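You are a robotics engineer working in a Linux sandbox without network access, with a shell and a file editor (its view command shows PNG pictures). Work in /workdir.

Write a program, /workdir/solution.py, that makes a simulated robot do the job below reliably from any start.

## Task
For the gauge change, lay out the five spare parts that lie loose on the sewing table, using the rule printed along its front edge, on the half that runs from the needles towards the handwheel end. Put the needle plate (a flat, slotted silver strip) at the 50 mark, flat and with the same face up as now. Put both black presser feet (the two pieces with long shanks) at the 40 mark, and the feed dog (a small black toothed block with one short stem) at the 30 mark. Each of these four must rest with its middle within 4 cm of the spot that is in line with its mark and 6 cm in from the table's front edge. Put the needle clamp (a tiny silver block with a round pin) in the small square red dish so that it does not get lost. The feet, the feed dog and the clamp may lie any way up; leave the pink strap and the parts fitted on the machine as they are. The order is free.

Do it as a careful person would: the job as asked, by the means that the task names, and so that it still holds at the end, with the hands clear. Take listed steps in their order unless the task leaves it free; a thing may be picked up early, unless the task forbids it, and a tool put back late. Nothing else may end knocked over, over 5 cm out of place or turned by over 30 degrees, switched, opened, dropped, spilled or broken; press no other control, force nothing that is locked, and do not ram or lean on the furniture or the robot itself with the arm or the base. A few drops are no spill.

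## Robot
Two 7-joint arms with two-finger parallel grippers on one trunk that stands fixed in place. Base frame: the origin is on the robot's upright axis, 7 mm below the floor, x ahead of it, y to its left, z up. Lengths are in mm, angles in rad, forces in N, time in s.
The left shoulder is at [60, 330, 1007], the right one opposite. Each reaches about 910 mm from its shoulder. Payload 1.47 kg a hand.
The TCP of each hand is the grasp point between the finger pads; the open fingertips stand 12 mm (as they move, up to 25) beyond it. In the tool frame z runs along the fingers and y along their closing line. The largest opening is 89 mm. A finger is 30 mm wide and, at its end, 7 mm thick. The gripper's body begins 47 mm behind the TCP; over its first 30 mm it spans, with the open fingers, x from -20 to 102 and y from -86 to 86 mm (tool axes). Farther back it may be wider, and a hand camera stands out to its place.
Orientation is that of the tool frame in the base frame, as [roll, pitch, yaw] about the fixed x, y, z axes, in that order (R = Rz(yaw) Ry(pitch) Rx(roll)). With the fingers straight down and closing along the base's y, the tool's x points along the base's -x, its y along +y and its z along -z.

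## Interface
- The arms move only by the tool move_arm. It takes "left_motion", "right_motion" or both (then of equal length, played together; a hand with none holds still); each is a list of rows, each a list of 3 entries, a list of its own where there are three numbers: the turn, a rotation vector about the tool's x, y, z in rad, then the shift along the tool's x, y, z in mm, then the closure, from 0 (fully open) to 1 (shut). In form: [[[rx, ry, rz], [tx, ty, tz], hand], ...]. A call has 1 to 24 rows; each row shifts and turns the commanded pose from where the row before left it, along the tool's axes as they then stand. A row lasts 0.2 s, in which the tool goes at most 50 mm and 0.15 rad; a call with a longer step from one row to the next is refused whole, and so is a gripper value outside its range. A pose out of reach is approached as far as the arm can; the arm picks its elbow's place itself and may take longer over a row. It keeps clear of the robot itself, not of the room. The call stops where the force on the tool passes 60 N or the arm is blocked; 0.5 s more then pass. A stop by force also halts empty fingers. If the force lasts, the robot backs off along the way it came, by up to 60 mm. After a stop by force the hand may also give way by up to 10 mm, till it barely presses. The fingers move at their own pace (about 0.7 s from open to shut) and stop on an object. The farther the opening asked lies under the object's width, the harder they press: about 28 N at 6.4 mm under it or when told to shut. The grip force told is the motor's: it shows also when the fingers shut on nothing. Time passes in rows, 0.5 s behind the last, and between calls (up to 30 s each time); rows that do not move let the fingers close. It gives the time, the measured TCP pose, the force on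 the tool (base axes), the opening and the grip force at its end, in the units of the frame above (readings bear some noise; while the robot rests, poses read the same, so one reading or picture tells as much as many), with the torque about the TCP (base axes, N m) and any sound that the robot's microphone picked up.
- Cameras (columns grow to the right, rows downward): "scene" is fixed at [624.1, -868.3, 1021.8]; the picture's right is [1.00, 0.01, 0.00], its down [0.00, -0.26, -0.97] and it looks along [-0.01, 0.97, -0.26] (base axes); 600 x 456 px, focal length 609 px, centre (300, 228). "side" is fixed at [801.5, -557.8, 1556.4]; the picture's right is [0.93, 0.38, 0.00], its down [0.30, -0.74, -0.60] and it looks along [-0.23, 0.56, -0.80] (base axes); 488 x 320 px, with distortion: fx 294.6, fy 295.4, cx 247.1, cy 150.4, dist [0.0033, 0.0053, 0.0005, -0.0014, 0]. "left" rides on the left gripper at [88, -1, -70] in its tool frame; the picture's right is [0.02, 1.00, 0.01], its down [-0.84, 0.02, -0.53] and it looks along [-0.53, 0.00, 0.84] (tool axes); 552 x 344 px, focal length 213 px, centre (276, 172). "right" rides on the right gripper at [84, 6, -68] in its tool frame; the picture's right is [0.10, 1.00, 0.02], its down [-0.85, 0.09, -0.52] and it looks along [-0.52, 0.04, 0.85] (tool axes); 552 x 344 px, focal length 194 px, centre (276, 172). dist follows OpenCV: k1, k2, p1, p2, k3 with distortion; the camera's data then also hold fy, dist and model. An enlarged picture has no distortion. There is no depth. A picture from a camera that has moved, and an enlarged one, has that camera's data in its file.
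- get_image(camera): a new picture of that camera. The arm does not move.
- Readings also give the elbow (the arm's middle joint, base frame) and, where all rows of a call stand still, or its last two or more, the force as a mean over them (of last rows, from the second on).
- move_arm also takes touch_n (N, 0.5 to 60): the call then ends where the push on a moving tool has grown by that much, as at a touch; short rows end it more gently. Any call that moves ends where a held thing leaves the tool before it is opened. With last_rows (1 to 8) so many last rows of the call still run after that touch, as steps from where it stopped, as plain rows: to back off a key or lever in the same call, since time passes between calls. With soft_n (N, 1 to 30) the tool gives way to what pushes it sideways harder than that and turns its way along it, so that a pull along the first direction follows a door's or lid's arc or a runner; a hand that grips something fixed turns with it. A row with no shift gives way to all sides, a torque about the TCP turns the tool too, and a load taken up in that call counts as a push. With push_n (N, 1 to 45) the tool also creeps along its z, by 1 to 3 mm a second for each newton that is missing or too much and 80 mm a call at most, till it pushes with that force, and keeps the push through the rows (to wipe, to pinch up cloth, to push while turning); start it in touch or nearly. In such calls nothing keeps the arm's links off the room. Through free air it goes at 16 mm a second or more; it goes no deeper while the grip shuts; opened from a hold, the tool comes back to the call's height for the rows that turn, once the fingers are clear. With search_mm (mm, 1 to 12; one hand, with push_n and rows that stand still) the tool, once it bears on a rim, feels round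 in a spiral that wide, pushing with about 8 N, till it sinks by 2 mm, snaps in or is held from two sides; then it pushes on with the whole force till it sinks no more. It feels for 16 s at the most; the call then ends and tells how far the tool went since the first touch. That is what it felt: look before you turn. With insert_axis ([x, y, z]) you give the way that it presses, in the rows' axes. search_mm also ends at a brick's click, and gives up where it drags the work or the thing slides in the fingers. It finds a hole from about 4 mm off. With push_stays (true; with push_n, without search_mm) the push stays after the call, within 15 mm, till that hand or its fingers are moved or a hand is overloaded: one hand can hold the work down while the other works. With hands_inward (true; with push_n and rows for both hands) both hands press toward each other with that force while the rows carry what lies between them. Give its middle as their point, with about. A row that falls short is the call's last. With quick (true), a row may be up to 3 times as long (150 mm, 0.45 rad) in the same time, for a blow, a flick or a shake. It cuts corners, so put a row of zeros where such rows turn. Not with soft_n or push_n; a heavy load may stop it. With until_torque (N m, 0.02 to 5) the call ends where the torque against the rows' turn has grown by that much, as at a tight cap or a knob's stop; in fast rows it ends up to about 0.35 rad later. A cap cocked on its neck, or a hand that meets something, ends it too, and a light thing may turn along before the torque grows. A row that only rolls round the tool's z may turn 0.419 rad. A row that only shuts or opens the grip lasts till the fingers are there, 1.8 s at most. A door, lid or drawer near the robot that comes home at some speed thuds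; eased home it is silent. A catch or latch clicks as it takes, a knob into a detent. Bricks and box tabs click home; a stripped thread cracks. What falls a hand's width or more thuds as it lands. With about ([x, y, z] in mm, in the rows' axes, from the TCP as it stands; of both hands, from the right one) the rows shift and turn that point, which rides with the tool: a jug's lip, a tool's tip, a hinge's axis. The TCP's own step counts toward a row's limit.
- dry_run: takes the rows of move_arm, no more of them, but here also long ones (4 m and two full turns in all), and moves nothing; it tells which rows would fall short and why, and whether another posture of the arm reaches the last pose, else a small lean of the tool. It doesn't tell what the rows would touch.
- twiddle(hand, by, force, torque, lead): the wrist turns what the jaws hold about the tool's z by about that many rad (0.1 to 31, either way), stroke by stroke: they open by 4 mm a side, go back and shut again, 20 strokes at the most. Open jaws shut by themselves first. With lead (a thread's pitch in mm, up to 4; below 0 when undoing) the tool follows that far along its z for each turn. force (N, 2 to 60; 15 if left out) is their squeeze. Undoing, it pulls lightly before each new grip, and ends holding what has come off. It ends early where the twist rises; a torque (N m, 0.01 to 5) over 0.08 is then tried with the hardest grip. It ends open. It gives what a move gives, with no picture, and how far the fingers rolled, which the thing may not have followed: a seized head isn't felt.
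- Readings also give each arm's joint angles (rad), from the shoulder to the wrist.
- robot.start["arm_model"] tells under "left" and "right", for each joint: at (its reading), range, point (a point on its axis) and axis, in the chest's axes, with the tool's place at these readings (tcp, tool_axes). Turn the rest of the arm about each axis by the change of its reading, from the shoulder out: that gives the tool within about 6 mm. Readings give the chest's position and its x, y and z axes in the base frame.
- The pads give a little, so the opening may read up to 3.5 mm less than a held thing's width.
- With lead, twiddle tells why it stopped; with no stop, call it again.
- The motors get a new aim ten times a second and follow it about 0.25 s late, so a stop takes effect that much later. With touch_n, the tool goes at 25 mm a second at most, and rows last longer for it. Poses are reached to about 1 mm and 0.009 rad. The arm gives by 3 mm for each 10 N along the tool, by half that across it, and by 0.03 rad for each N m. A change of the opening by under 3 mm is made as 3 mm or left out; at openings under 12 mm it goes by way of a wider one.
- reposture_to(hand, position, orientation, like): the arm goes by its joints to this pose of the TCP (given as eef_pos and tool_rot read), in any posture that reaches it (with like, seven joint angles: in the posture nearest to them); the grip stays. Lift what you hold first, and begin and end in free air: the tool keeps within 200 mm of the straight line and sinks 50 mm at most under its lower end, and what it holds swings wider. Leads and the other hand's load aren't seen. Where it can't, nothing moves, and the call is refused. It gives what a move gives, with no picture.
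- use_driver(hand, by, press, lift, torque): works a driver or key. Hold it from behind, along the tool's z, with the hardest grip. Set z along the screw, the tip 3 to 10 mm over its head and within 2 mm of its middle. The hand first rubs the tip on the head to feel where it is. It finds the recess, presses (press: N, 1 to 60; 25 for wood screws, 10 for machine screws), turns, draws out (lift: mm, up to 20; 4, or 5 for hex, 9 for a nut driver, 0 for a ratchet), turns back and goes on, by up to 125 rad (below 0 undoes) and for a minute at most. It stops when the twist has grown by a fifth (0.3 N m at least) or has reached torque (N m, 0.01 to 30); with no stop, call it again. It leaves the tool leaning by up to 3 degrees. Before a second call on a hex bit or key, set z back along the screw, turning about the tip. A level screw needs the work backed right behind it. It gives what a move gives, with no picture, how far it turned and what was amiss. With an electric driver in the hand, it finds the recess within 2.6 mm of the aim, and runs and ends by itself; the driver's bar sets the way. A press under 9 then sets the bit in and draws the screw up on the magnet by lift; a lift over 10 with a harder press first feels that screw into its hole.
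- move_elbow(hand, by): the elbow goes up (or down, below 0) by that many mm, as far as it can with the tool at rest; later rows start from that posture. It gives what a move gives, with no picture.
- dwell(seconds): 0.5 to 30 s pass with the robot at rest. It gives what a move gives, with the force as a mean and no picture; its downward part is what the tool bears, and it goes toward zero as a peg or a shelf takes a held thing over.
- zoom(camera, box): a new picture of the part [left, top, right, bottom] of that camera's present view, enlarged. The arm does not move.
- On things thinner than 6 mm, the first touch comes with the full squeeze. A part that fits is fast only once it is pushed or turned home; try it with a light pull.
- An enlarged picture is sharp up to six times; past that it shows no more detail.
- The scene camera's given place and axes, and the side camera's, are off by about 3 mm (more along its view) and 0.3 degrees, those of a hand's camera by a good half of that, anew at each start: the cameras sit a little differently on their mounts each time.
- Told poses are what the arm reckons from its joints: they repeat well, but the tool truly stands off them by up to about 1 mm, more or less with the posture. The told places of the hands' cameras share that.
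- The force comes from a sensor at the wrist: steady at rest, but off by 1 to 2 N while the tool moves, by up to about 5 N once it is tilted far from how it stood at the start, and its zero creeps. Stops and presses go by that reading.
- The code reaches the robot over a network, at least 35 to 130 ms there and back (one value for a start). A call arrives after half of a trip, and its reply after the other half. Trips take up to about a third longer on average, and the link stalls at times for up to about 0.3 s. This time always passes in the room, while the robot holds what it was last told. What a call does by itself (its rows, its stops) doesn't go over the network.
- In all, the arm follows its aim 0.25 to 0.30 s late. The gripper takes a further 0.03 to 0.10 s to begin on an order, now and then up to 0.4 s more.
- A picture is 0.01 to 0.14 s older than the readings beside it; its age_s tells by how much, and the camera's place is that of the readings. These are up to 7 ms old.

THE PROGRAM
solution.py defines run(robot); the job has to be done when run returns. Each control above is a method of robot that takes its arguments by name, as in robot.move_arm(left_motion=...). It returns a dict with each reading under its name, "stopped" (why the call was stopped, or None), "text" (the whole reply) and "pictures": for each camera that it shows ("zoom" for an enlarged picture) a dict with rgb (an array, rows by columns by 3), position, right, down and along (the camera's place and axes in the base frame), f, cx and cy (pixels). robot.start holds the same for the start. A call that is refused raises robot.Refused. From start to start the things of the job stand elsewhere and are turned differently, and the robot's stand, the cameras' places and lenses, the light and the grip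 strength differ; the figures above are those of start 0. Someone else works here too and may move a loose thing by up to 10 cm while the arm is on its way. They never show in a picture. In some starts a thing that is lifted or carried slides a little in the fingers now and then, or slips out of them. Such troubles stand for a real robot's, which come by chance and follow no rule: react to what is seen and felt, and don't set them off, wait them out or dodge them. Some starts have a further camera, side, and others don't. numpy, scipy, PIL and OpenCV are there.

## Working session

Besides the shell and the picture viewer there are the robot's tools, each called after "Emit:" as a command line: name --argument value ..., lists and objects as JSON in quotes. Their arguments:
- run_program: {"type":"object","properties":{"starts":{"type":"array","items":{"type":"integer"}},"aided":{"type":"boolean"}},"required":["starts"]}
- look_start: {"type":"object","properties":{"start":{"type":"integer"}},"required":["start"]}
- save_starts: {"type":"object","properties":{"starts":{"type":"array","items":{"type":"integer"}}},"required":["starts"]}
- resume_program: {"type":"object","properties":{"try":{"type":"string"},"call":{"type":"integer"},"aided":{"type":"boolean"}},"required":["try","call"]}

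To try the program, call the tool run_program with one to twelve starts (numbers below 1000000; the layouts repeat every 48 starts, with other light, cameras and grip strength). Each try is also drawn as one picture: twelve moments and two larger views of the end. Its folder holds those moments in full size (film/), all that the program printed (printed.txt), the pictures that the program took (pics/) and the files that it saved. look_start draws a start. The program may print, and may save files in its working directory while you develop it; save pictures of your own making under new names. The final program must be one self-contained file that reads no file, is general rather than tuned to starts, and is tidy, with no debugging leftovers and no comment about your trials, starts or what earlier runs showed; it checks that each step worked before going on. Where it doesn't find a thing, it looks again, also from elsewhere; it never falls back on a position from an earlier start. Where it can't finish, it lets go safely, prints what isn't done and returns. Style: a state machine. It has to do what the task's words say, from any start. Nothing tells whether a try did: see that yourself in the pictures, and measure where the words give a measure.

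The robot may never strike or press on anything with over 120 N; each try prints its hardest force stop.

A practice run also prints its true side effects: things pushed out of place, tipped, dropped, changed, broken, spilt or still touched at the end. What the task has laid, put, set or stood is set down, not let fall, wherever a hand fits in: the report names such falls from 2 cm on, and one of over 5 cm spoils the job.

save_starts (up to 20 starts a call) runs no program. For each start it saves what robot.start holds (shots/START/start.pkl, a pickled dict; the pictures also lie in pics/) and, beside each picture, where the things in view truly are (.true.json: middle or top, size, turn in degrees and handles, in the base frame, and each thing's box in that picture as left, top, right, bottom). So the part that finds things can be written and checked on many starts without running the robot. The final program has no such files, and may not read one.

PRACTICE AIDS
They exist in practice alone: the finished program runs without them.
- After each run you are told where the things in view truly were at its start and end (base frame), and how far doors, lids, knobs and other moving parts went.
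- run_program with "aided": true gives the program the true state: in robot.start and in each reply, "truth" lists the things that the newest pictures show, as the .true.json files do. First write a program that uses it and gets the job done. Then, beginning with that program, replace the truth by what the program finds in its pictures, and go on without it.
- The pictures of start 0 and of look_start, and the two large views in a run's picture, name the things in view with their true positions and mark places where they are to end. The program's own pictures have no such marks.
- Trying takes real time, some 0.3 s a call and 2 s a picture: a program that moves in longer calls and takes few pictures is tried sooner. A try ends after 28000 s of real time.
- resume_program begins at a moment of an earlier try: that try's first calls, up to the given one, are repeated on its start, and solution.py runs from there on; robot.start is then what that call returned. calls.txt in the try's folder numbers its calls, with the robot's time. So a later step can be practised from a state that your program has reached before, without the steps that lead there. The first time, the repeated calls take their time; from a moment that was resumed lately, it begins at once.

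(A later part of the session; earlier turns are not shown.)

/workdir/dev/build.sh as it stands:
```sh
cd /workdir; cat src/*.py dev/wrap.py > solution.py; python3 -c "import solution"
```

```bash
cd /workdir && cat src/40_plan.py
```

```text
MARKS = {PLATE: 500, OUTER: 400, INNER: 400, DOG: 300}
HOVER, RELEASE = 42.0, 7.0
CAMERA_POINTS = np.array([(x, y, -52.0) for x in (70, 110) for y in (-24, 0, 24)])
Obstacle = namedtuple("Obstacle", "sides height")
Grip = namedtuple("Grip", "cost hand pose angle width opening floor")
Plan = namedtuple("Plan", "grip route place floor landed")


def obstacle(points, height):
    return Obstacle(spatial.ConvexHull(points, qhull_options="QJ").equations, height)


def distances(block, points):
    """Level distance of points from an obstacle's outline, negative inside it."""
    return (np.atleast_2d(points)[:, :2] @ block.sides[:, :2].T + block.sides[:, 2]).max(1)


def room(obstacles, points):
    """The least distance of the points from the obstacles that stand higher than they do."""
    return min(distances(block, points[points[:, 2] < block.height - 0.1]).min(initial=99) for block in obstacles)


def low_points(gap):
    """Points on the fingers' ends and under the camera, in the tool frame."""
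    half, tip = gap / 2, tip_depth(gap)
    finger = [(x, half + y, tip - max(abs(x) - 11, 0)) for x in (-15, -11, -5, 0, 5, 11, 15) for y in (0, 7)]
    finger += [(x, half + 12, tip - 7) for x in (-7, 7)] + [(x, half + 14, tip - 20) for x in (-15, 0, 15)]
    return np.vstack([finger, np.multiply(finger, (1, -1, 1)), CAMERA_POINTS])


def on_table(table, pose, points):
    return table.from_base(pose.tcp + points @ attitude(pose.lean, pose.yaw).T)


def camera_height(table, pose):
    return on_table(table, pose, CAMERA_POINTS)[:, 2].min()


def view_pose(table, hand, spot, height, twist=0.0):
    """A pose with the camera as nearly above the spot as can be, and how far it falls short."""
    target = table.to_base([*spot, 0])
    outward = heading(hand.bearing(target))
    yaw = table.yaw + np.pi + twist
    for short in range(0, 260, 20):
        for back, tilt in itertools.product((table.axes[1], np.append(outward, 0)), (20, 28, 36, 44)):
            eye, lean = target + height * UP - short * back, np.radians(tilt) * outward
            axes = attitude(lean, yaw)
            pose = hand.reachable(eye - axes @ hand.eye, lean, yaw)
            sight = (target - eye) @ axes
            in_view = sight @ hand.mount["down"] > -0.42 * sight @ hand.mount["along"]
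            if pose and in_view and clearance(table, pose, MAX_GAP) > 15:
                return pose, short
    return None, np.inf


def safe_route(table, start, end, gap):
    """Waypoints to the end pose that draw back from the machine as far as is needed."""
    least = min(15, clearance(table, start, gap) - 1, clearance(table, end, gap) - 1)
    for back in (0, 30, 60, 100, 150):
        away = -back * table.axes[1]
        route = [start, shifted(start, away), shifted(end, away), end] if back else [start, end]
        poses = [pose for a, b in zip(route, route[1:]) for pose in between(a, b, 15)]
        if min(clearance(table, pose, gap) for pose in poses) >= least:
            break
    return route[1:]


def pinches(name, thing):
    """Ways to pinch a thing: cost, direction of the closing line, point between the pads, width."""
    if name == PLATE:
        turns = {90: 0.0, 0: 2.0}
    elif name == CLAMP:
        turns = {90: 0.0, 65: 1.5, -65: 1.5, **{turn: abs(turn) / 10 for turn in range(-20, 21, 5)}}
    elif name == DOG:
        # Crosswise the block is a wedge; it holds better by its stem or from end to end.
        turns = {0: 3.0, 90: 10.0}
        along, across = turned(thing.points, -thing.angle).T
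        stem = across[along > along.max() - 12]
        point = turned([along.max() - 1, (stem.min() + stem.max()) / 2], thing.angle)
        for turn in (-12, 0, 12):
            yield abs(turn) / 8, thing.angle + np.radians(90 + turn), point, np.ptp(stem) + abs(turn) / 2
    else:
        turns = {0: 8.0, **{90 + turn: abs(turn) / 6 for turn in range(-24, 25, 6)}}
    for turn, cost in turns.items():
        angle = thing.angle + np.radians(turn)
        across, along = turned(thing.points, -angle).T
        if name in OUTLINES:
            faces = along[across < across.min() + 0.7], along[across > across.max() - 0.7]
            anchor = (max(face.min() for face in faces) + min(face.max() for face in faces)) / 2
        else:
            anchor = along.mean()
        for offset in (0, -20, 20) if np.ptp(along) > 40 else (0,):
            held = across[abs(along - anchor - offset) < 25]
            point = turned([(held.min() + held.max()) / 2, anchor + offset], angle)
            yield cost + abs(offset) / 4, angle, point, np.ptp(held)


def grips(table, hands, name, thing, floor, obstacles, failed):
    """All grips that an arm can take without touching anything else, the best first."""
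    found = []
    # Fingers that lean just slightly act as wedges on the plate's thin edge and ride up on it.
    tilts = np.radians([tilt for tilt in range(-44, 45, 4) if name != PLATE or abs(tilt) != 4])
    for cost, angle, point, width in pinches(name, thing):
        for flip, tilt in itertools.product((0, np.pi), tilts):
            yaw, side = angle + table.yaw + flip, 1 if tilt >= 0 else -1
            lean = tilt * heading(yaw)
            # A leaning finger meets the table with one rounded corner, which must stay close to a thin part.
            lead = min(11, 0.3 * HEIGHTS[name] / (np.tan(abs(tilt)) + 1e-6))
            corner = table.to_base([*point, floor + 4]) - side * lead * np.append(heading(yaw), 0)
            tcp = corner - attitude(lean, yaw) @ (11 * side, 0, tip_depth(min(width, MAX_GAP)) - 4)
            for hand in hands:
                pose = hand.reachable(tcp, lean, yaw)
                if not pose or not hand.reachable(tcp + HOVER * UP, lean, yaw) or width > MAX_GAP - 4:
                    continue
                margins = [margin for margin in (2, 3, 4, 6) if width + 2 * margin <= MAX_GAP]
                play, margin = max((min(m, room(obstacles, on_table(table, pose, low_points(width + 2 * m)))), m)
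                                   for m in margins)
                opening = width + 2 * margin
                clear = min(clearance(table, shifted(pose, h * UP), opening) for h in (0, HOVER))
                if clear > 4 and camera_height(table, pose) > 10:
                    tight = 0.6 * max(4 - play, 0) + 2 * max(1.5 - play, 0) + 0.15 * max(14 - clear, 0)
                    tried = sum(weight * max(np.cos(yaw - other), 0) ** 20 for other, weight in failed)
                    total = cost + tight + tried + abs(tilt) * (8 if name == PLATE else 4)
                    found.append(Grip(total, hand, pose, angle, width, opening, floor))
    return sorted(found, key=lambda grip: grip.cost)


def carry_route(table, grip, start, place, load, obstacles, least_lift):
    """Poses that carry the load low over the table and over what is in the way; None if there are none."""
    body = np.vstack([load, low_points(grip.width)])
    inward = [on_table(table, pose, load)[:, 1].mean() for pose in (start, place)]
    for lane in (np.inf, 20, -5):
        lanes = [shifted(pose, min(lane - v, 0) * table.axes[1]) for pose, v in zip((start, place), inward)]
        corners = [start, place] if lane == np.inf else [start, *lanes, place]
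        poses = [start] + [pose for a, b in zip(corners, corners[1:]) for pose in between(a, b, 15)]
        lifts = []
        for pose in poses:
            points = on_table(table, pose, body)
            lifts.append(max(least_lift, *(block.height + 4 - points[distances(block, points) < 2, 2].min(initial=99)
                                           for block in obstacles)))
        poses = [shifted(pose, lift * UP) for pose, lift in zip(poses, ndimage.maximum_filter1d(lifts, 5))]
        if all(grip.hand.reachable(*pose, slack=True) and clearance(table, pose, grip.opening) > 4 for pose in poses):
            return [shifted(start, 8 * UP)] + poses
    return None


def plan_move(table, grip, thing, draw, goal, obstacles):
    """Carries a grip on to the first of the spots where the hand can set the thing down; or None."""
    load = table.to_base(np.column_stack([thing.points, np.full(len(thing.points), grip.floor)]))
    axes = attitude(grip.pose.lean, grip.pose.yaw)
    load = (load[spatial.ConvexHull(thing.points).vertices] - grip.pose.tcp) @ axes
    middle = (table.to_base([*thing.middle, grip.floor]) - grip.pose.tcp) @ axes
    body = np.vstack([load, low_points(min(grip.width + RELEASE, MAX_GAP))])
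    turns = np.radians(sorted(range(-150, 151, 10), key=abs))
    spots, floor, least_room = goal
    for extra, spot, turn in itertools.product((0.0, 0.1, 0.2, 0.3) if floor else (0.0,), spots, turns):
        target, yaw = table.to_base([*spot, floor]), grip.pose.yaw + turn
        lean = turned(grip.pose.lean, turn) + extra * heading(grip.hand.bearing(target))
        place = grip.hand.reachable(target - attitude(lean, yaw) @ middle, lean, yaw)
        if not place or abs(place.yaw - yaw) > 1 or not grip.hand.reachable(place.tcp + HOVER * UP, lean, yaw):
            continue
        if room(obstacles, on_table(table, place, body)) < least_room or camera_height(table, place) < 10:
            continue
        if min(clearance(table, shifted(place, h * UP), grip.opening) for h in (0, HOVER)) < 8:
            continue
        route = carry_route(table, grip, shifted(grip.pose, draw), place, load, obstacles, 15.0 if floor else 8.0)
        if route:
            landed = Thing(np.array(spot), thing.angle + turn, spot + turned(thing.points - thing.middle, turn), 0.0)
            return Plan(grip, route, place, floor, landed)
    return None
```

```bash
cd /workdir && cat src/50_job.py dev/wrap.py
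```

```text
ORDER = (PLATE, OUTER, INNER, DOG, CLAMP)
MAX_TRIES, MAX_STOPS = 9, 3
TOLERANCE = 32.0
WIDE, CLOSE = (140, 85), (80, 58)
SIDESTEP, FARTHEST_MOVE = 45.0, 130.0


class GiveUp(Exception):
    """The job can't go on."""


class Job:
    """The state machine. Each state is a method that returns the next state."""

    def __init__(self, robot):
        self.robot = robot
        self.hands = [Hand(robot, name) for name in HANDS]
        self.hand = None
        self.table = None
        self.level = None
        self.things = {}
        self.last_seen = {}
        self.strap = {}
        self.tries = dict.fromkeys(ORDER, 0)
        self.failed = {name: [] for name in ORDER}
        self.part = self.plan = None
        self.stops = 0
        self.verified = False

    def run(self):
        state = self.find_table
        try:
            while state:
                log('STATE', state.__name__, self.part)
                state = state()
        except (GiveUp, self.robot.Refused) as trouble:
            print(f"Stopped: {trouble}")
            log('STOPPED', trouble)
            if self.hand:
                with contextlib.suppress(GiveUp, self.robot.Refused):
                    self.let_go()
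                    self.withdraw()
        left = [name for name in ORDER if not self.in_place(name)]
        print("Not done: " + ", ".join(left) if left else "All five parts are laid out.")

    # States

    def find_table(self):
        pictures = [self.robot.start["pictures"][name] for name in ("scene", *HANDS)]
        for turn in (0.6, 0.6, 0.6, None):
            self.table = rough_table(pictures)
            if self.table:
                for hand in self.hands:
                    self.park(hand)
                return self.read_rule
            if turn is None:
                raise GiveUp("the sewing table isn't in sight")
            for hand in self.hands:
                pose = shifted(hand.pose, (-30, 0, 30))
                hand.move([pose._replace(yaw=pose.yaw + (turn if hand.name == "left" else -turn))])
            pictures = [self.robot.get_image(camera=name)["pictures"][name] for name in ("scene", *HANDS)]

    def read_rule(self):
        """Fits the table frame, and each hand camera's true place, to the rule's tags seen from two sides."""
        sightings = []
        for twists in ((-0.9, 0.9), (0.5, -0.5)):
            for hand in self.hands:
                spots = [np.multiply((mark, TAG_V), self.table.scale) for mark in (150, 250, 350, 450, 550)]
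                spots.sort(key=lambda spot: np.linalg.norm(self.table.to_base([*spot, 0]) - hand.shoulder))
                for spot, twist in zip(spots, twists):
                    pose, _ = view_pose(self.table, hand, spot, 200, twist)
                    if pose:
                        self.use(hand)
                        self.travel(hand, pose)
                        view = self.view(spot, (170, 35))
                        for mark, uv in find_tags(view).items():
                            told = view.picture["position"] - hand.axes @ hand.eye_error
                            ray = self.table.to_base([*uv, VIEW_HEIGHT]) - view.picture["position"]
                            sightings.append((mark, self.hands.index(hand), hand.axes, told, ray))
            if len(sightings) >= 7 and len({sighting[0] for sighting in sightings}) >= 3:
                table, errors, misfit = fit_rule(self.table, sightings)
                log('rule', [(s[0], s[1]) for s in sightings], errors, misfit, table.origin, np.degrees(table.yaw), '%.4f' % table.scale)
                if misfit < 1.5:
                    self.table = table
                    for hand, error in zip(self.hands, errors):
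                        hand.eye_error = error
                    return self.survey
        raise GiveUp("the rule can't be read")

    def survey(self):
        for u in (400, 150):
            self.look((u * self.table.scale, 12), WIDE)
        return self.choose

    def choose(self):
        for name in ORDER:
            if not self.in_place(name) and self.tries[name] < MAX_TRIES:
                self.part = name
                self.tries[name] += 1
                return self.inspect
        return self.withdraw if self.verified else self.verify

    def inspect(self):
        if self.part == CLAMP and not self.locate(DISH) or not self.locate(self.part):
            self.tries[self.part] += 2
            if self.part != INNER or not self.locate(OUTER):
                return self.choose
            # An inner foot that is nowhere to be seen lies in the outer one; moving that again parts them.
            self.part = OUTER
            return self.make_plan
        return self.choose if self.in_place(self.part) else self.make_plan

    def make_plan(self):
        thing = self.things[self.part]
        self.plan = self.best_plan(grips(self.table, self.hands, self.part, thing, self.floor_at(thing.middle),
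                                         self.obstacles(), self.failed[self.part]))
        if self.plan:
            return self.approach
        self.tries[self.part] += 2
        return self.choose

    def approach(self):
        grip, thing = self.plan.grip, self.things[self.part]
        self.use(grip.hand)
        self.hand.opening = grip.opening
        if not self.travel(self.hand, shifted(grip.pose, HOVER * UP)):
            self.failed[self.part].append((grip.pose.yaw, 4.0))
            return self.choose
        return self.grasp if still_there(self.view(thing.middle, (45, 45)), self.part, thing) else self.choose

    def grasp(self):
        grip, hand = self.plan.grip, self.hand
        self.verified = False
        reach = max(tip_depth(grip.width) - tip_depth(grip.opening), 0)
        height = self.lower(shifted(grip.pose, -reach * UP))
        log('touch', height, self.level)
        expected = 4.5 if self.level is None else self.level + {PLATE: 1.8, CLAMP: 3.2}.get(self.part, 5.0)
        if height < expected + 0.5 * len(self.failed[self.part]):
            rise = reach + (1.0 if self.part in (OUTER, INNER) else 0.2)
            if rise > 0.8:
                hand.move([shifted(hand.pose, rise * UP)])
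            if hand.squeeze(grip.width, firm=self.part != PLATE):
                if grip.floor == 0 and self.level is None:
                    self.level = height
                return self.carry
        self.failed[self.part] += [(grip.pose.yaw, 1.5), (grip.pose.yaw + np.pi, 1.5)]
        hand.set_opening(grip.opening)
        self.rise()
        return self.choose

    def carry(self):
        hand, route = self.hand, self.plan.route
        level = (self.level or 0.0) * UP
        lifted = shifted(hand.pose, 7 * UP)
        if hand.move([lifted, shifted(route[0], level)], step=3) and hand.holds:
            if hand.move([shifted(pose, level) for pose in route[1:]], step=20) and hand.holds:
                return self.aim_at_dish if self.plan.floor else self.set_down
        return self.recover

    def aim_at_dish(self):
        """The dish may have been moved since it was seen; follows it with the clamp in hand."""
        dish = self.things[DISH]
        seen = find_dish(self.view(dish.middle, (170, 170)), dish)
        log('aim', seen and seen.middle - dish.middle)
        if seen and np.linalg.norm(seen.middle - dish.middle) < 12:
            return self.set_down
        self.tries[CLAMP] += 1
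        del self.things[DISH]
        if seen and self.tries[CLAMP] < MAX_TRIES:
            self.things[DISH], self.last_seen[DISH] = seen, seen.middle
        self.things[CLAMP] = self.plan.landed
        self.plan = self.best_plan([self.plan.grip._replace(pose=self.plan.place, floor=self.plan.floor)])
        return self.carry if self.plan else self.recover

    def set_down(self):
        hand = self.hand
        height = self.lower(self.plan.place)
        log('setdown', height)
        hand.set_opening(max(hand.gap, self.plan.grip.width if self.part in OUTLINES else 0) + RELEASE)
        self.rise()
        self.last_seen[self.part] = self.plan.landed.middle
        source = self.things.pop(self.part).middle
        if self.part == OUTER and INNER not in self.things:
            self.last_seen[INNER] = source
            self.look(source, CLOSE)
        self.locate(self.part)
        return self.choose

    def recover(self):
        """After a slip or a stop on the way: frees the hand and looks for the part again."""
        self.last_seen[self.part] = on_table(self.table, self.hand.pose, np.array([0, 0, 25.0]))[:2]
        del self.things[self.part]
        self.let_go()
        return self.choose

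    def verify(self):
        if DISH in self.last_seen:
            self.look(self.last_seen[DISH], (85, 85))
        self.look((400 * self.table.scale, 5), (150, 65))
        self.verified = True
        return self.choose

    def withdraw(self):
        self.use(None)

    # Looking

    def view(self, centre, half):
        corners = self.table.to_base(np.column_stack([centre + rectangle(-1, 1, -1, 1) * half, np.zeros(4)]))
        picture = self.hand.photograph(corners)
        record(self, picture, centre, half)
        return TopView(self.table, picture, centre, half)

    def look(self, spot, half, height=210, twist=0.0):
        """Looks down on a patch of the table and brings what is known of it up to date.

        It takes two pictures, since from one place a shiny face can look just like the table.
        """
        choices = []
        for hand in self.hands:
            poses, shorts = zip(*(view_pose(self.table, hand, np.add(spot, (side, 0)), height, twist)
                                  for side in (-SIDESTEP, SIDESTEP)))
            across = abs(self.table.to_base([*spot, 0])[1] - hand.shoulder[1])
            choices.append((max(shorts) + 0.15 * across + 30 * (hand is not self.hand), poses, hand))
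        short, poses, hand = min(choices, key=lambda choice: choice[0])
        if short == np.inf:
            return {}
        self.use(hand)
        hand.opening = MAX_GAP
        views = []
        for pose in sorted(poses, key=lambda pose: np.linalg.norm(pose.tcp - hand.tcp)):
            self.travel(hand, pose)
            views.append(self.view(spot, half))
        hand.raise_elbow()
        found, strap = find_things(views, self.things, self.last_seen)
        log('found', {n[:8]: np.round(t.middle).tolist() for n, t in found.items()})
        self.things = {name: thing for name, thing in self.things.items()
                       if not all(view.shows(thing.middle + 1.3 * (thing.points - thing.middle)) for view in views)}
        found = {name: thing for name, thing in found.items()
                 if np.linalg.norm(thing.middle - self.things.get(name, thing).middle) < FARTHEST_MOVE}
        self.things.update(found)
        self.last_seen.update({name: thing.middle for name, thing in found.items()})
        bands = strap[:, 1] // 20
        for band in np.unique(bands):
            points = strap[bands == band]
            if len(points) > max(200, 0.5 * len(self.strap.get(band, ()))):
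                self.strap[band] = points
        return found

    def locate(self, name):
        """Gets a close view of a thing, searching the table if it isn't where it was last seen."""
        scale, twist = self.table.scale, 0.35 * (self.tries[self.part] % 3 - 1)
        if name == DISH:
            stations = [((u * scale, v * scale), (210, 150), 300) for u, v in ((-260, 70), (-260, 200), (-480, 90))]
        else:
            spots = [(150, 15), (400, 10), (-60, 15)] + [(-290, 15), (-230, 150)] * (name == CLAMP)
            stations = [((u * scale, v * scale), (160, 90), 220) for u, v in spots]
        if name in self.last_seen:
            stations.sort(key=lambda station: np.linalg.norm(station[0] - self.last_seen[name]))
            stations = [None, (self.last_seen[name], (160, 110), 220)] + stations
        for station in stations:
            if station and name not in self.look(*station, twist):
                continue
            for _ in range(2):
                spot = self.last_seen[name]
                if name not in self.look(spot, (85, 85) if name == DISH or spot[0] < -80 else CLOSE, 200, twist):
                    break
                if np.linalg.norm(self.last_seen[name] - spot) < 15:
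                    return True
            if self.in_place(name):
                return True
        return False

    # What is known

    def spot_of(self, name):
        return np.array([MARKS[name] * self.table.scale, 0.0])

    def in_place(self, name):
        thing = self.things.get(name)
        if not thing:
            return False
        if name == CLAMP:
            return DISH in self.things and distances(obstacle(self.things[DISH].points, 0), thing.middle)[0] < -5
        length = np.ptp(thing.points @ heading(thing.angle)) if name in (OUTER, INNER) else 0
        ends = thing.middle + np.outer((-1, 1), heading(thing.angle)) * max(length / 2 - 20, 0)
        return np.linalg.norm(ends - self.spot_of(name), axis=1).max() < TOLERANCE

    def bed(self):
        return obstacle(rectangle(*(BED.T * self.table.scale).ravel()), BED_HEIGHT)

    def floor_at(self, uv):
        on_strap = any(distances(obstacle(points, 0), uv)[0] < 0.5 for points in self.strap.values())
        return BED_HEIGHT * (distances(self.bed(), uv)[0] < 0) + STRAP_HEIGHT * on_strap

    def obstacles(self):
        blocks = [self.bed()] + [obstacle(points, STRAP_HEIGHT + 2) for points in self.strap.values()]
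        for name, thing in self.things.items():
            if name == DISH:
                wall = rectangle(thing.score - 3, thing.score, -thing.score, thing.score)
                blocks += [obstacle(thing.middle + turned(wall, thing.angle + i * np.pi / 2), DISH_RIM + 3)
                           for i in range(4)]
            elif name != self.part:
                blocks.append(obstacle(thing.points, HEIGHTS[name] * self.table.scale))
        return blocks

    def destination(self):
        """Spots where the part may end, the best first, and the height of the surface there."""
        offsets = np.array(list(itertools.product(range(-26, 27, 4), (-12, -6, 0, 6))) + [(0, 0)], float)
        if self.part == CLAMP:
            offsets = sorted(offsets, key=np.linalg.norm) if DISH in self.things else []
            return [self.things[DISH].middle + offset * (0.5, 1) for offset in offsets], DISH_FLOOR
        wish = np.zeros(2)
        if self.part in (OUTER, INNER):
            # The feet share a mark: the first goes to its far side, the second to the side that is free.
            other = INNER if self.part == OUTER else OUTER
            side = (self.spot_of(other) - self.things[other].middle)[0] if self.in_place(other) else 1
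            wish = np.array([np.copysign(19 if self.part == OUTER else 23, side), -4.0 * (self.part == OUTER)])
        offsets = sorted(offsets, key=lambda offset: np.linalg.norm(offset - wish))
        return [self.spot_of(self.part) + offset for offset in offsets], 0.0

    def handover_spots(self):
        """Spots between the two arms where a part can be set down to be gripped anew."""
        spots = [np.array([u, 0.0]) * self.table.scale for u in range(80, 300, 20)]
        spots = [spot for spot in spots if np.linalg.norm(spot - self.things[self.part].middle) > 30]
        return sorted(spots, key=lambda spot: abs(self.table.to_base([*spot, 0])[1]))

    def best_plan(self, options):
        """The cheapest of the grips with a way to the part's place, or to a spot where it is gripped anew."""
        thing, obstacles = self.things[self.part], self.obstacles()
        # The inner foot may lie in the outer one's fork; drawing the outer foot back along its shank frees it.
        draw = np.zeros(3)
        if self.part == OUTER and INNER not in self.things:
            draw = np.append(24 * heading(thing.angle), 4) @ self.table.axes
            obstacles.append(obstacle(thing.points, HEIGHTS[INNER] * self.table.scale))
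        spots, floor = self.destination()
        least, best = np.inf, None
        for detour, goal in ((0, (spots, floor, 3)), (4, (spots, floor, -2)), (8, (self.handover_spots(), 0.0, 6))):
            for grip in options[:40]:
                if grip.cost + detour >= least:
                    break
                plan = plan_move(self.table, grip, thing, draw, goal, obstacles)
                if plan:
                    least, best = grip.cost + detour, plan
        log(*(('plan', best.grip.hand.name, 'cost', best.grip.cost, least, 'turn', np.degrees(best.grip.angle - thing.angle), 'yaw', np.degrees(best.grip.pose.yaw), np.degrees(best.place.yaw), 'lean', np.degrees(best.grip.pose.lean), np.degrees(best.place.lean), 'w', best.grip.width, best.grip.opening, 'to', best.landed.middle, 'lift', max(p.tcp[2] for p in best.route) - best.grip.pose.tcp[2]) if best else ('NOPLAN', len(options))))
        return best

    # Moving

    def travel(self, hand, pose):
        """Moves through free air; True if the hand arrived."""
        if not hand.move(safe_route(self.table, hand.pose, pose, max(hand.gap, hand.opening))):
            self.stops += 1
            hand.move([shifted(hand.pose, 30 * (UP - self.table.axes[1]))], step=10)
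            if self.stops > MAX_STOPS:
                raise GiveUp(f"the {hand.name} arm keeps being stopped on its way")
            return False
        for _ in range(2):
            now = hand.pose
            if np.linalg.norm(now.tcp - pose.tcp) < 3 and abs(now.yaw - pose.yaw) + abs(now.lean - pose.lean).sum() < 0.04:
                return True
            log('SHORT', now.tcp - pose.tcp, np.degrees(now.yaw - pose.yaw), np.degrees(now.lean - pose.lean))
            hand.move([pose])
        return False

    def park(self, hand):
        side = np.sign(hand.shoulder[1])
        place = self.table.from_base([430, 480 * side, 0])
        place[1:] = min(place[1], -200), 230
        tcp = self.table.to_base(place)
        self.travel(hand, Pose(tcp, np.zeros(2), hand.bearing(tcp) + np.pi))
        hand.unwind()

    def use(self, hand):
        """Makes a hand the working one; the other waits off the table."""
        if self.hand not in (None, hand):
            self.park(self.hand)
        self.hand = hand

    def lower(self, pose):
        """Sinks through the pose till the hand touches; gives the height above the pose at which it did."""
        hand, level = self.hand, self.level or 0.0
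        height = np.inf
        for _ in range(3):
            before = hand.tcp[2] - pose.tcp[2]
            heights = [h for h in level + np.arange(6, -8, -1.2) if h < before]
            hand.move([shifted(pose, h * UP) for h in heights], step=5, touch_n=2.5)
            height = hand.tcp[2] - pose.tcp[2]
            if height < level + 1.5 or before - height < 1:
                break
        return height

    def rise(self):
        self.hand.move([shifted(self.hand.pose, HOVER * UP)], step=12)

    def let_go(self):
        """Sets down what the hand still holds where it is, and lifts the hand clear."""
        hand = self.hand
        if hand.holds:
            above = on_table(self.table, hand.pose, low_points(hand.gap))[:, 2].min()
            self.lower(shifted(hand.pose, -above * UP))
        hand.set_opening(hand.gap + RELEASE)
        self.rise()


def fit_rule(table, sightings):
    """The table frame and the cameras' mounting errors that best explain the tags, and the misfit in mm."""
    guess = np.array([*table.origin, table.yaw, table.scale, *np.zeros(6)])
    doubt = np.array([15, 15, 10, 0.02, 0.04, *np.full(6, 2.0)])

    def misses(x):
        frame, errors = Table(x[:3], x[3], x[4]), x[5:].reshape(2, 3)
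        result = []
        for mark, hand, axes, told, ray in sightings:
            eye = told + axes @ errors[hand]
            place = frame.from_base(eye + ray * (x[2] - eye[2]) / ray[2])
            result.append(place[:2] - np.multiply((mark, TAG_V), x[4]))
        return np.ravel(result)

    x = optimize.least_squares(lambda x: np.append(misses(x) / 0.4, (x - guess) / doubt), guess,
                               x_scale=doubt, loss="soft_l1", f_scale=2).x
    return Table(x[:3], x[3], x[4]), x[5:].reshape(2, 3), np.percentile(np.abs(misses(x)), 80)


def run(robot):
    Job(robot).run()

# ---- development wrapper ----
import pickle as _pk, time as _tm, traceback as _tb
_LOG = []
def log(*a):
    with np.printoptions(precision=1, suppress=True, linewidth=200):
        _LOG.append(' '.join(('%.2f' % x) if isinstance(x, (float,np.floating)) else str(x) for x in a))
_REC = []; _JOINTS = []
class _Spy:
    def __init__(self, robot):
        self._r = robot; self.start = robot.start; self.Refused = robot.Refused; self.n = 0
        self.truth = {t['name']: t for t in robot.start.get('truth', [])}
    def __getattr__(self, name):
        f = getattr(self._r, name)
        def g(**kw):
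            try: r = f(**kw)
            except self.Refused as e:
                log('REFUSED', name, e); raise
            self.n += 1
            if name == 'reposture_to': log('reposture', kw['hand'], np.array(kw['like']), np.array(r[kw['hand'] + '_joint angles']), r['stopped'])
            if name == 'move_elbow': log('elbow', kw['hand'], np.array(_JOINTS[-1][3]), np.array(r[kw['hand'] + '_joint angles']), r[kw['hand'] + '_elbow'], r['stopped'], r['clock'])
            if name == 'move_arm':
                h = 'left' if 'left_motion' in kw else 'right'
                _JOINTS.append((h, r[h + '_eef_pos'], r[h + '_tool_rot'], r[h + '_joint angles']))
            for t in r.get('truth', None) or []:
                o = self.truth.get(t['name']); k = 'centre' if 'centre' in t else 'top'
                if o and k in o and ('three' in t['name'] or 'dish' in t['name'] or 'strap' in t['name']) and 'sole' not in t['name'] and 'needle screw' not in t['name'] and np.linalg.norm(np.subtract(o[k], t[k])) > 3:
                    log('     TRUE', t['name'][-18:], _uv(self, o[k]), '->', _uv(self, t[k]), 'yaw', t.get('yaw'), 'tilt', t.get('tilt'))
                if t['name'] != 'screw dish' or k == 'top': self.truth[t['name']] = t
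            if name == 'move_arm':
                h = 'left' if 'left_motion' in kw else 'right'
                extra = [l for l in r['text'].split('\n') if not l.startswith(('left_', 'right_', 'clock', 'chest')) and 'joints allow' not in l]
                log('   #%d %.0fs' % (self.n, r['clock']), h[0], len(kw[h + '_motion']), {k: v for k, v in kw.items() if 'motion' not in k} or '', r[h + '_eef_pos'], 'F', r[h + '_wrist_force'], 'g', r[h + '_finger_gap'], r[h + '_finger_force'], 'j7', np.array(r[h + '_joint angles'])[[0,1,2,6]], 'el', int(r[h+'_elbow'][2]), ' '.join(extra)[:130])
            return r
        return g
_run = run
def run(robot):
    t0 = _tm.process_time()
    try:
        spy = _Spy(robot)
        _run(spy)
        if spy.truth:
            out = []; ok = True
            for n, m in (('needle plate', 50), ('outer presser foot', 40), ('inner presser foot', 40), ('feed dog', 30), ('needle clamp', 0)):
                t, g = spy.truth.get('three eighths ' + n), spy.truth.get('%d cm mark of the table rule' % m if m else 'screw dish')
                d = np.linalg.norm(np.subtract(t['centre'], g.get('top', g.get('centre')))[:2]) if t and g else 999
                out.append('%s %.0f' % (n.split()[-1 if 'foot' not in n else 0], d)); ok &= d < (33 if m else 25) and (m != 50 or t['tilt'] < 5)
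            log('RESULT', 'OK' if ok else 'BAD', *out, 'calls', spy.n)
    except Exception:
        log(_tb.format_exc()); raise
    finally:
        log('cpu', _tm.process_time() - t0)
        open('log.txt', 'w').write('\n'.join(_LOG) + '\n')
        _pk.dump(_JOINTS, open('joints.pkl', 'wb'))
        _pk.dump(_REC, open('rec.pkl', 'wb'))
def record(job, picture, centre, half):
    import sys as _s
    tag = _s._getframe(2).f_code.co_name
    t = job.table; _TAB[:] = [t]
    log('  pic', len(_REC), tag, job.hand.name, np.array(centre, float), half, 'eye', t.from_base(picture['position']))
    _REC.append(dict(tag=tag, pic=picture, uv=np.array(centre, float), half=half, table=(t.origin, t.yaw, t.scale), hand=job.hand.name, part=job.part,
                     truth=dict(job.robot.truth), things={n: tuple(x) for n, x in job.things.items()}))
_TAB = []
def _uv(spy, p):
    return np.round(_TAB[-1].from_base(p)) if _TAB else p
```

```bash
cd /workdir && sh dev/build.sh && python3 -c "import solution" && cat dev/events.py
```

```text
import sys,glob,re
for d in sorted(glob.glob('/workdir/runs/'+sys.argv[1])):
    L=open(d+'/log.txt').read().split('\n'); out=[]; part=''
    for l in L:
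        w=l.split()
        if l.startswith('STATE inspect'): part=w[2][:5] if w[2]!='needle' else w[3]; out.append('| '+part.upper())
        elif l.startswith('plan'): out.append('%s c%.0f/%.0f'%(w[1][0],float(w[3]),float(w[4])))
        elif l.startswith('still'): out.append('s'+re.search(r'\d\.\d\d',l).group())
        elif l.startswith('touch'): out.append('t%.1f'%float(w[1]))
        elif l.startswith('setdown'): out.append('d%.1f'%float(w[1]))
        elif l.startswith('aim'): out.append(re.sub(r'\s+',' ',l))
        elif l.startswith(('STATE recover','STATE verify','STATE turn_over')): out.append(w[1].upper())
        elif l.startswith(('SHORT','NOPLAN','REFUSED','STOPPED','RESULT','Traceback','NOTE')): out.append(re.sub(r'\s+',' ',l)[:80])
        elif 'left the tool' in l: out.append('left'+w[0])
        elif 'stopped in' in l and 'as much as was asked' not in l: out.append('STOP'+w[0])
        elif 'out of reach' in l: out.append('reach'+w[0])
    print(d.split('/')[-1],' '.join(out))
```

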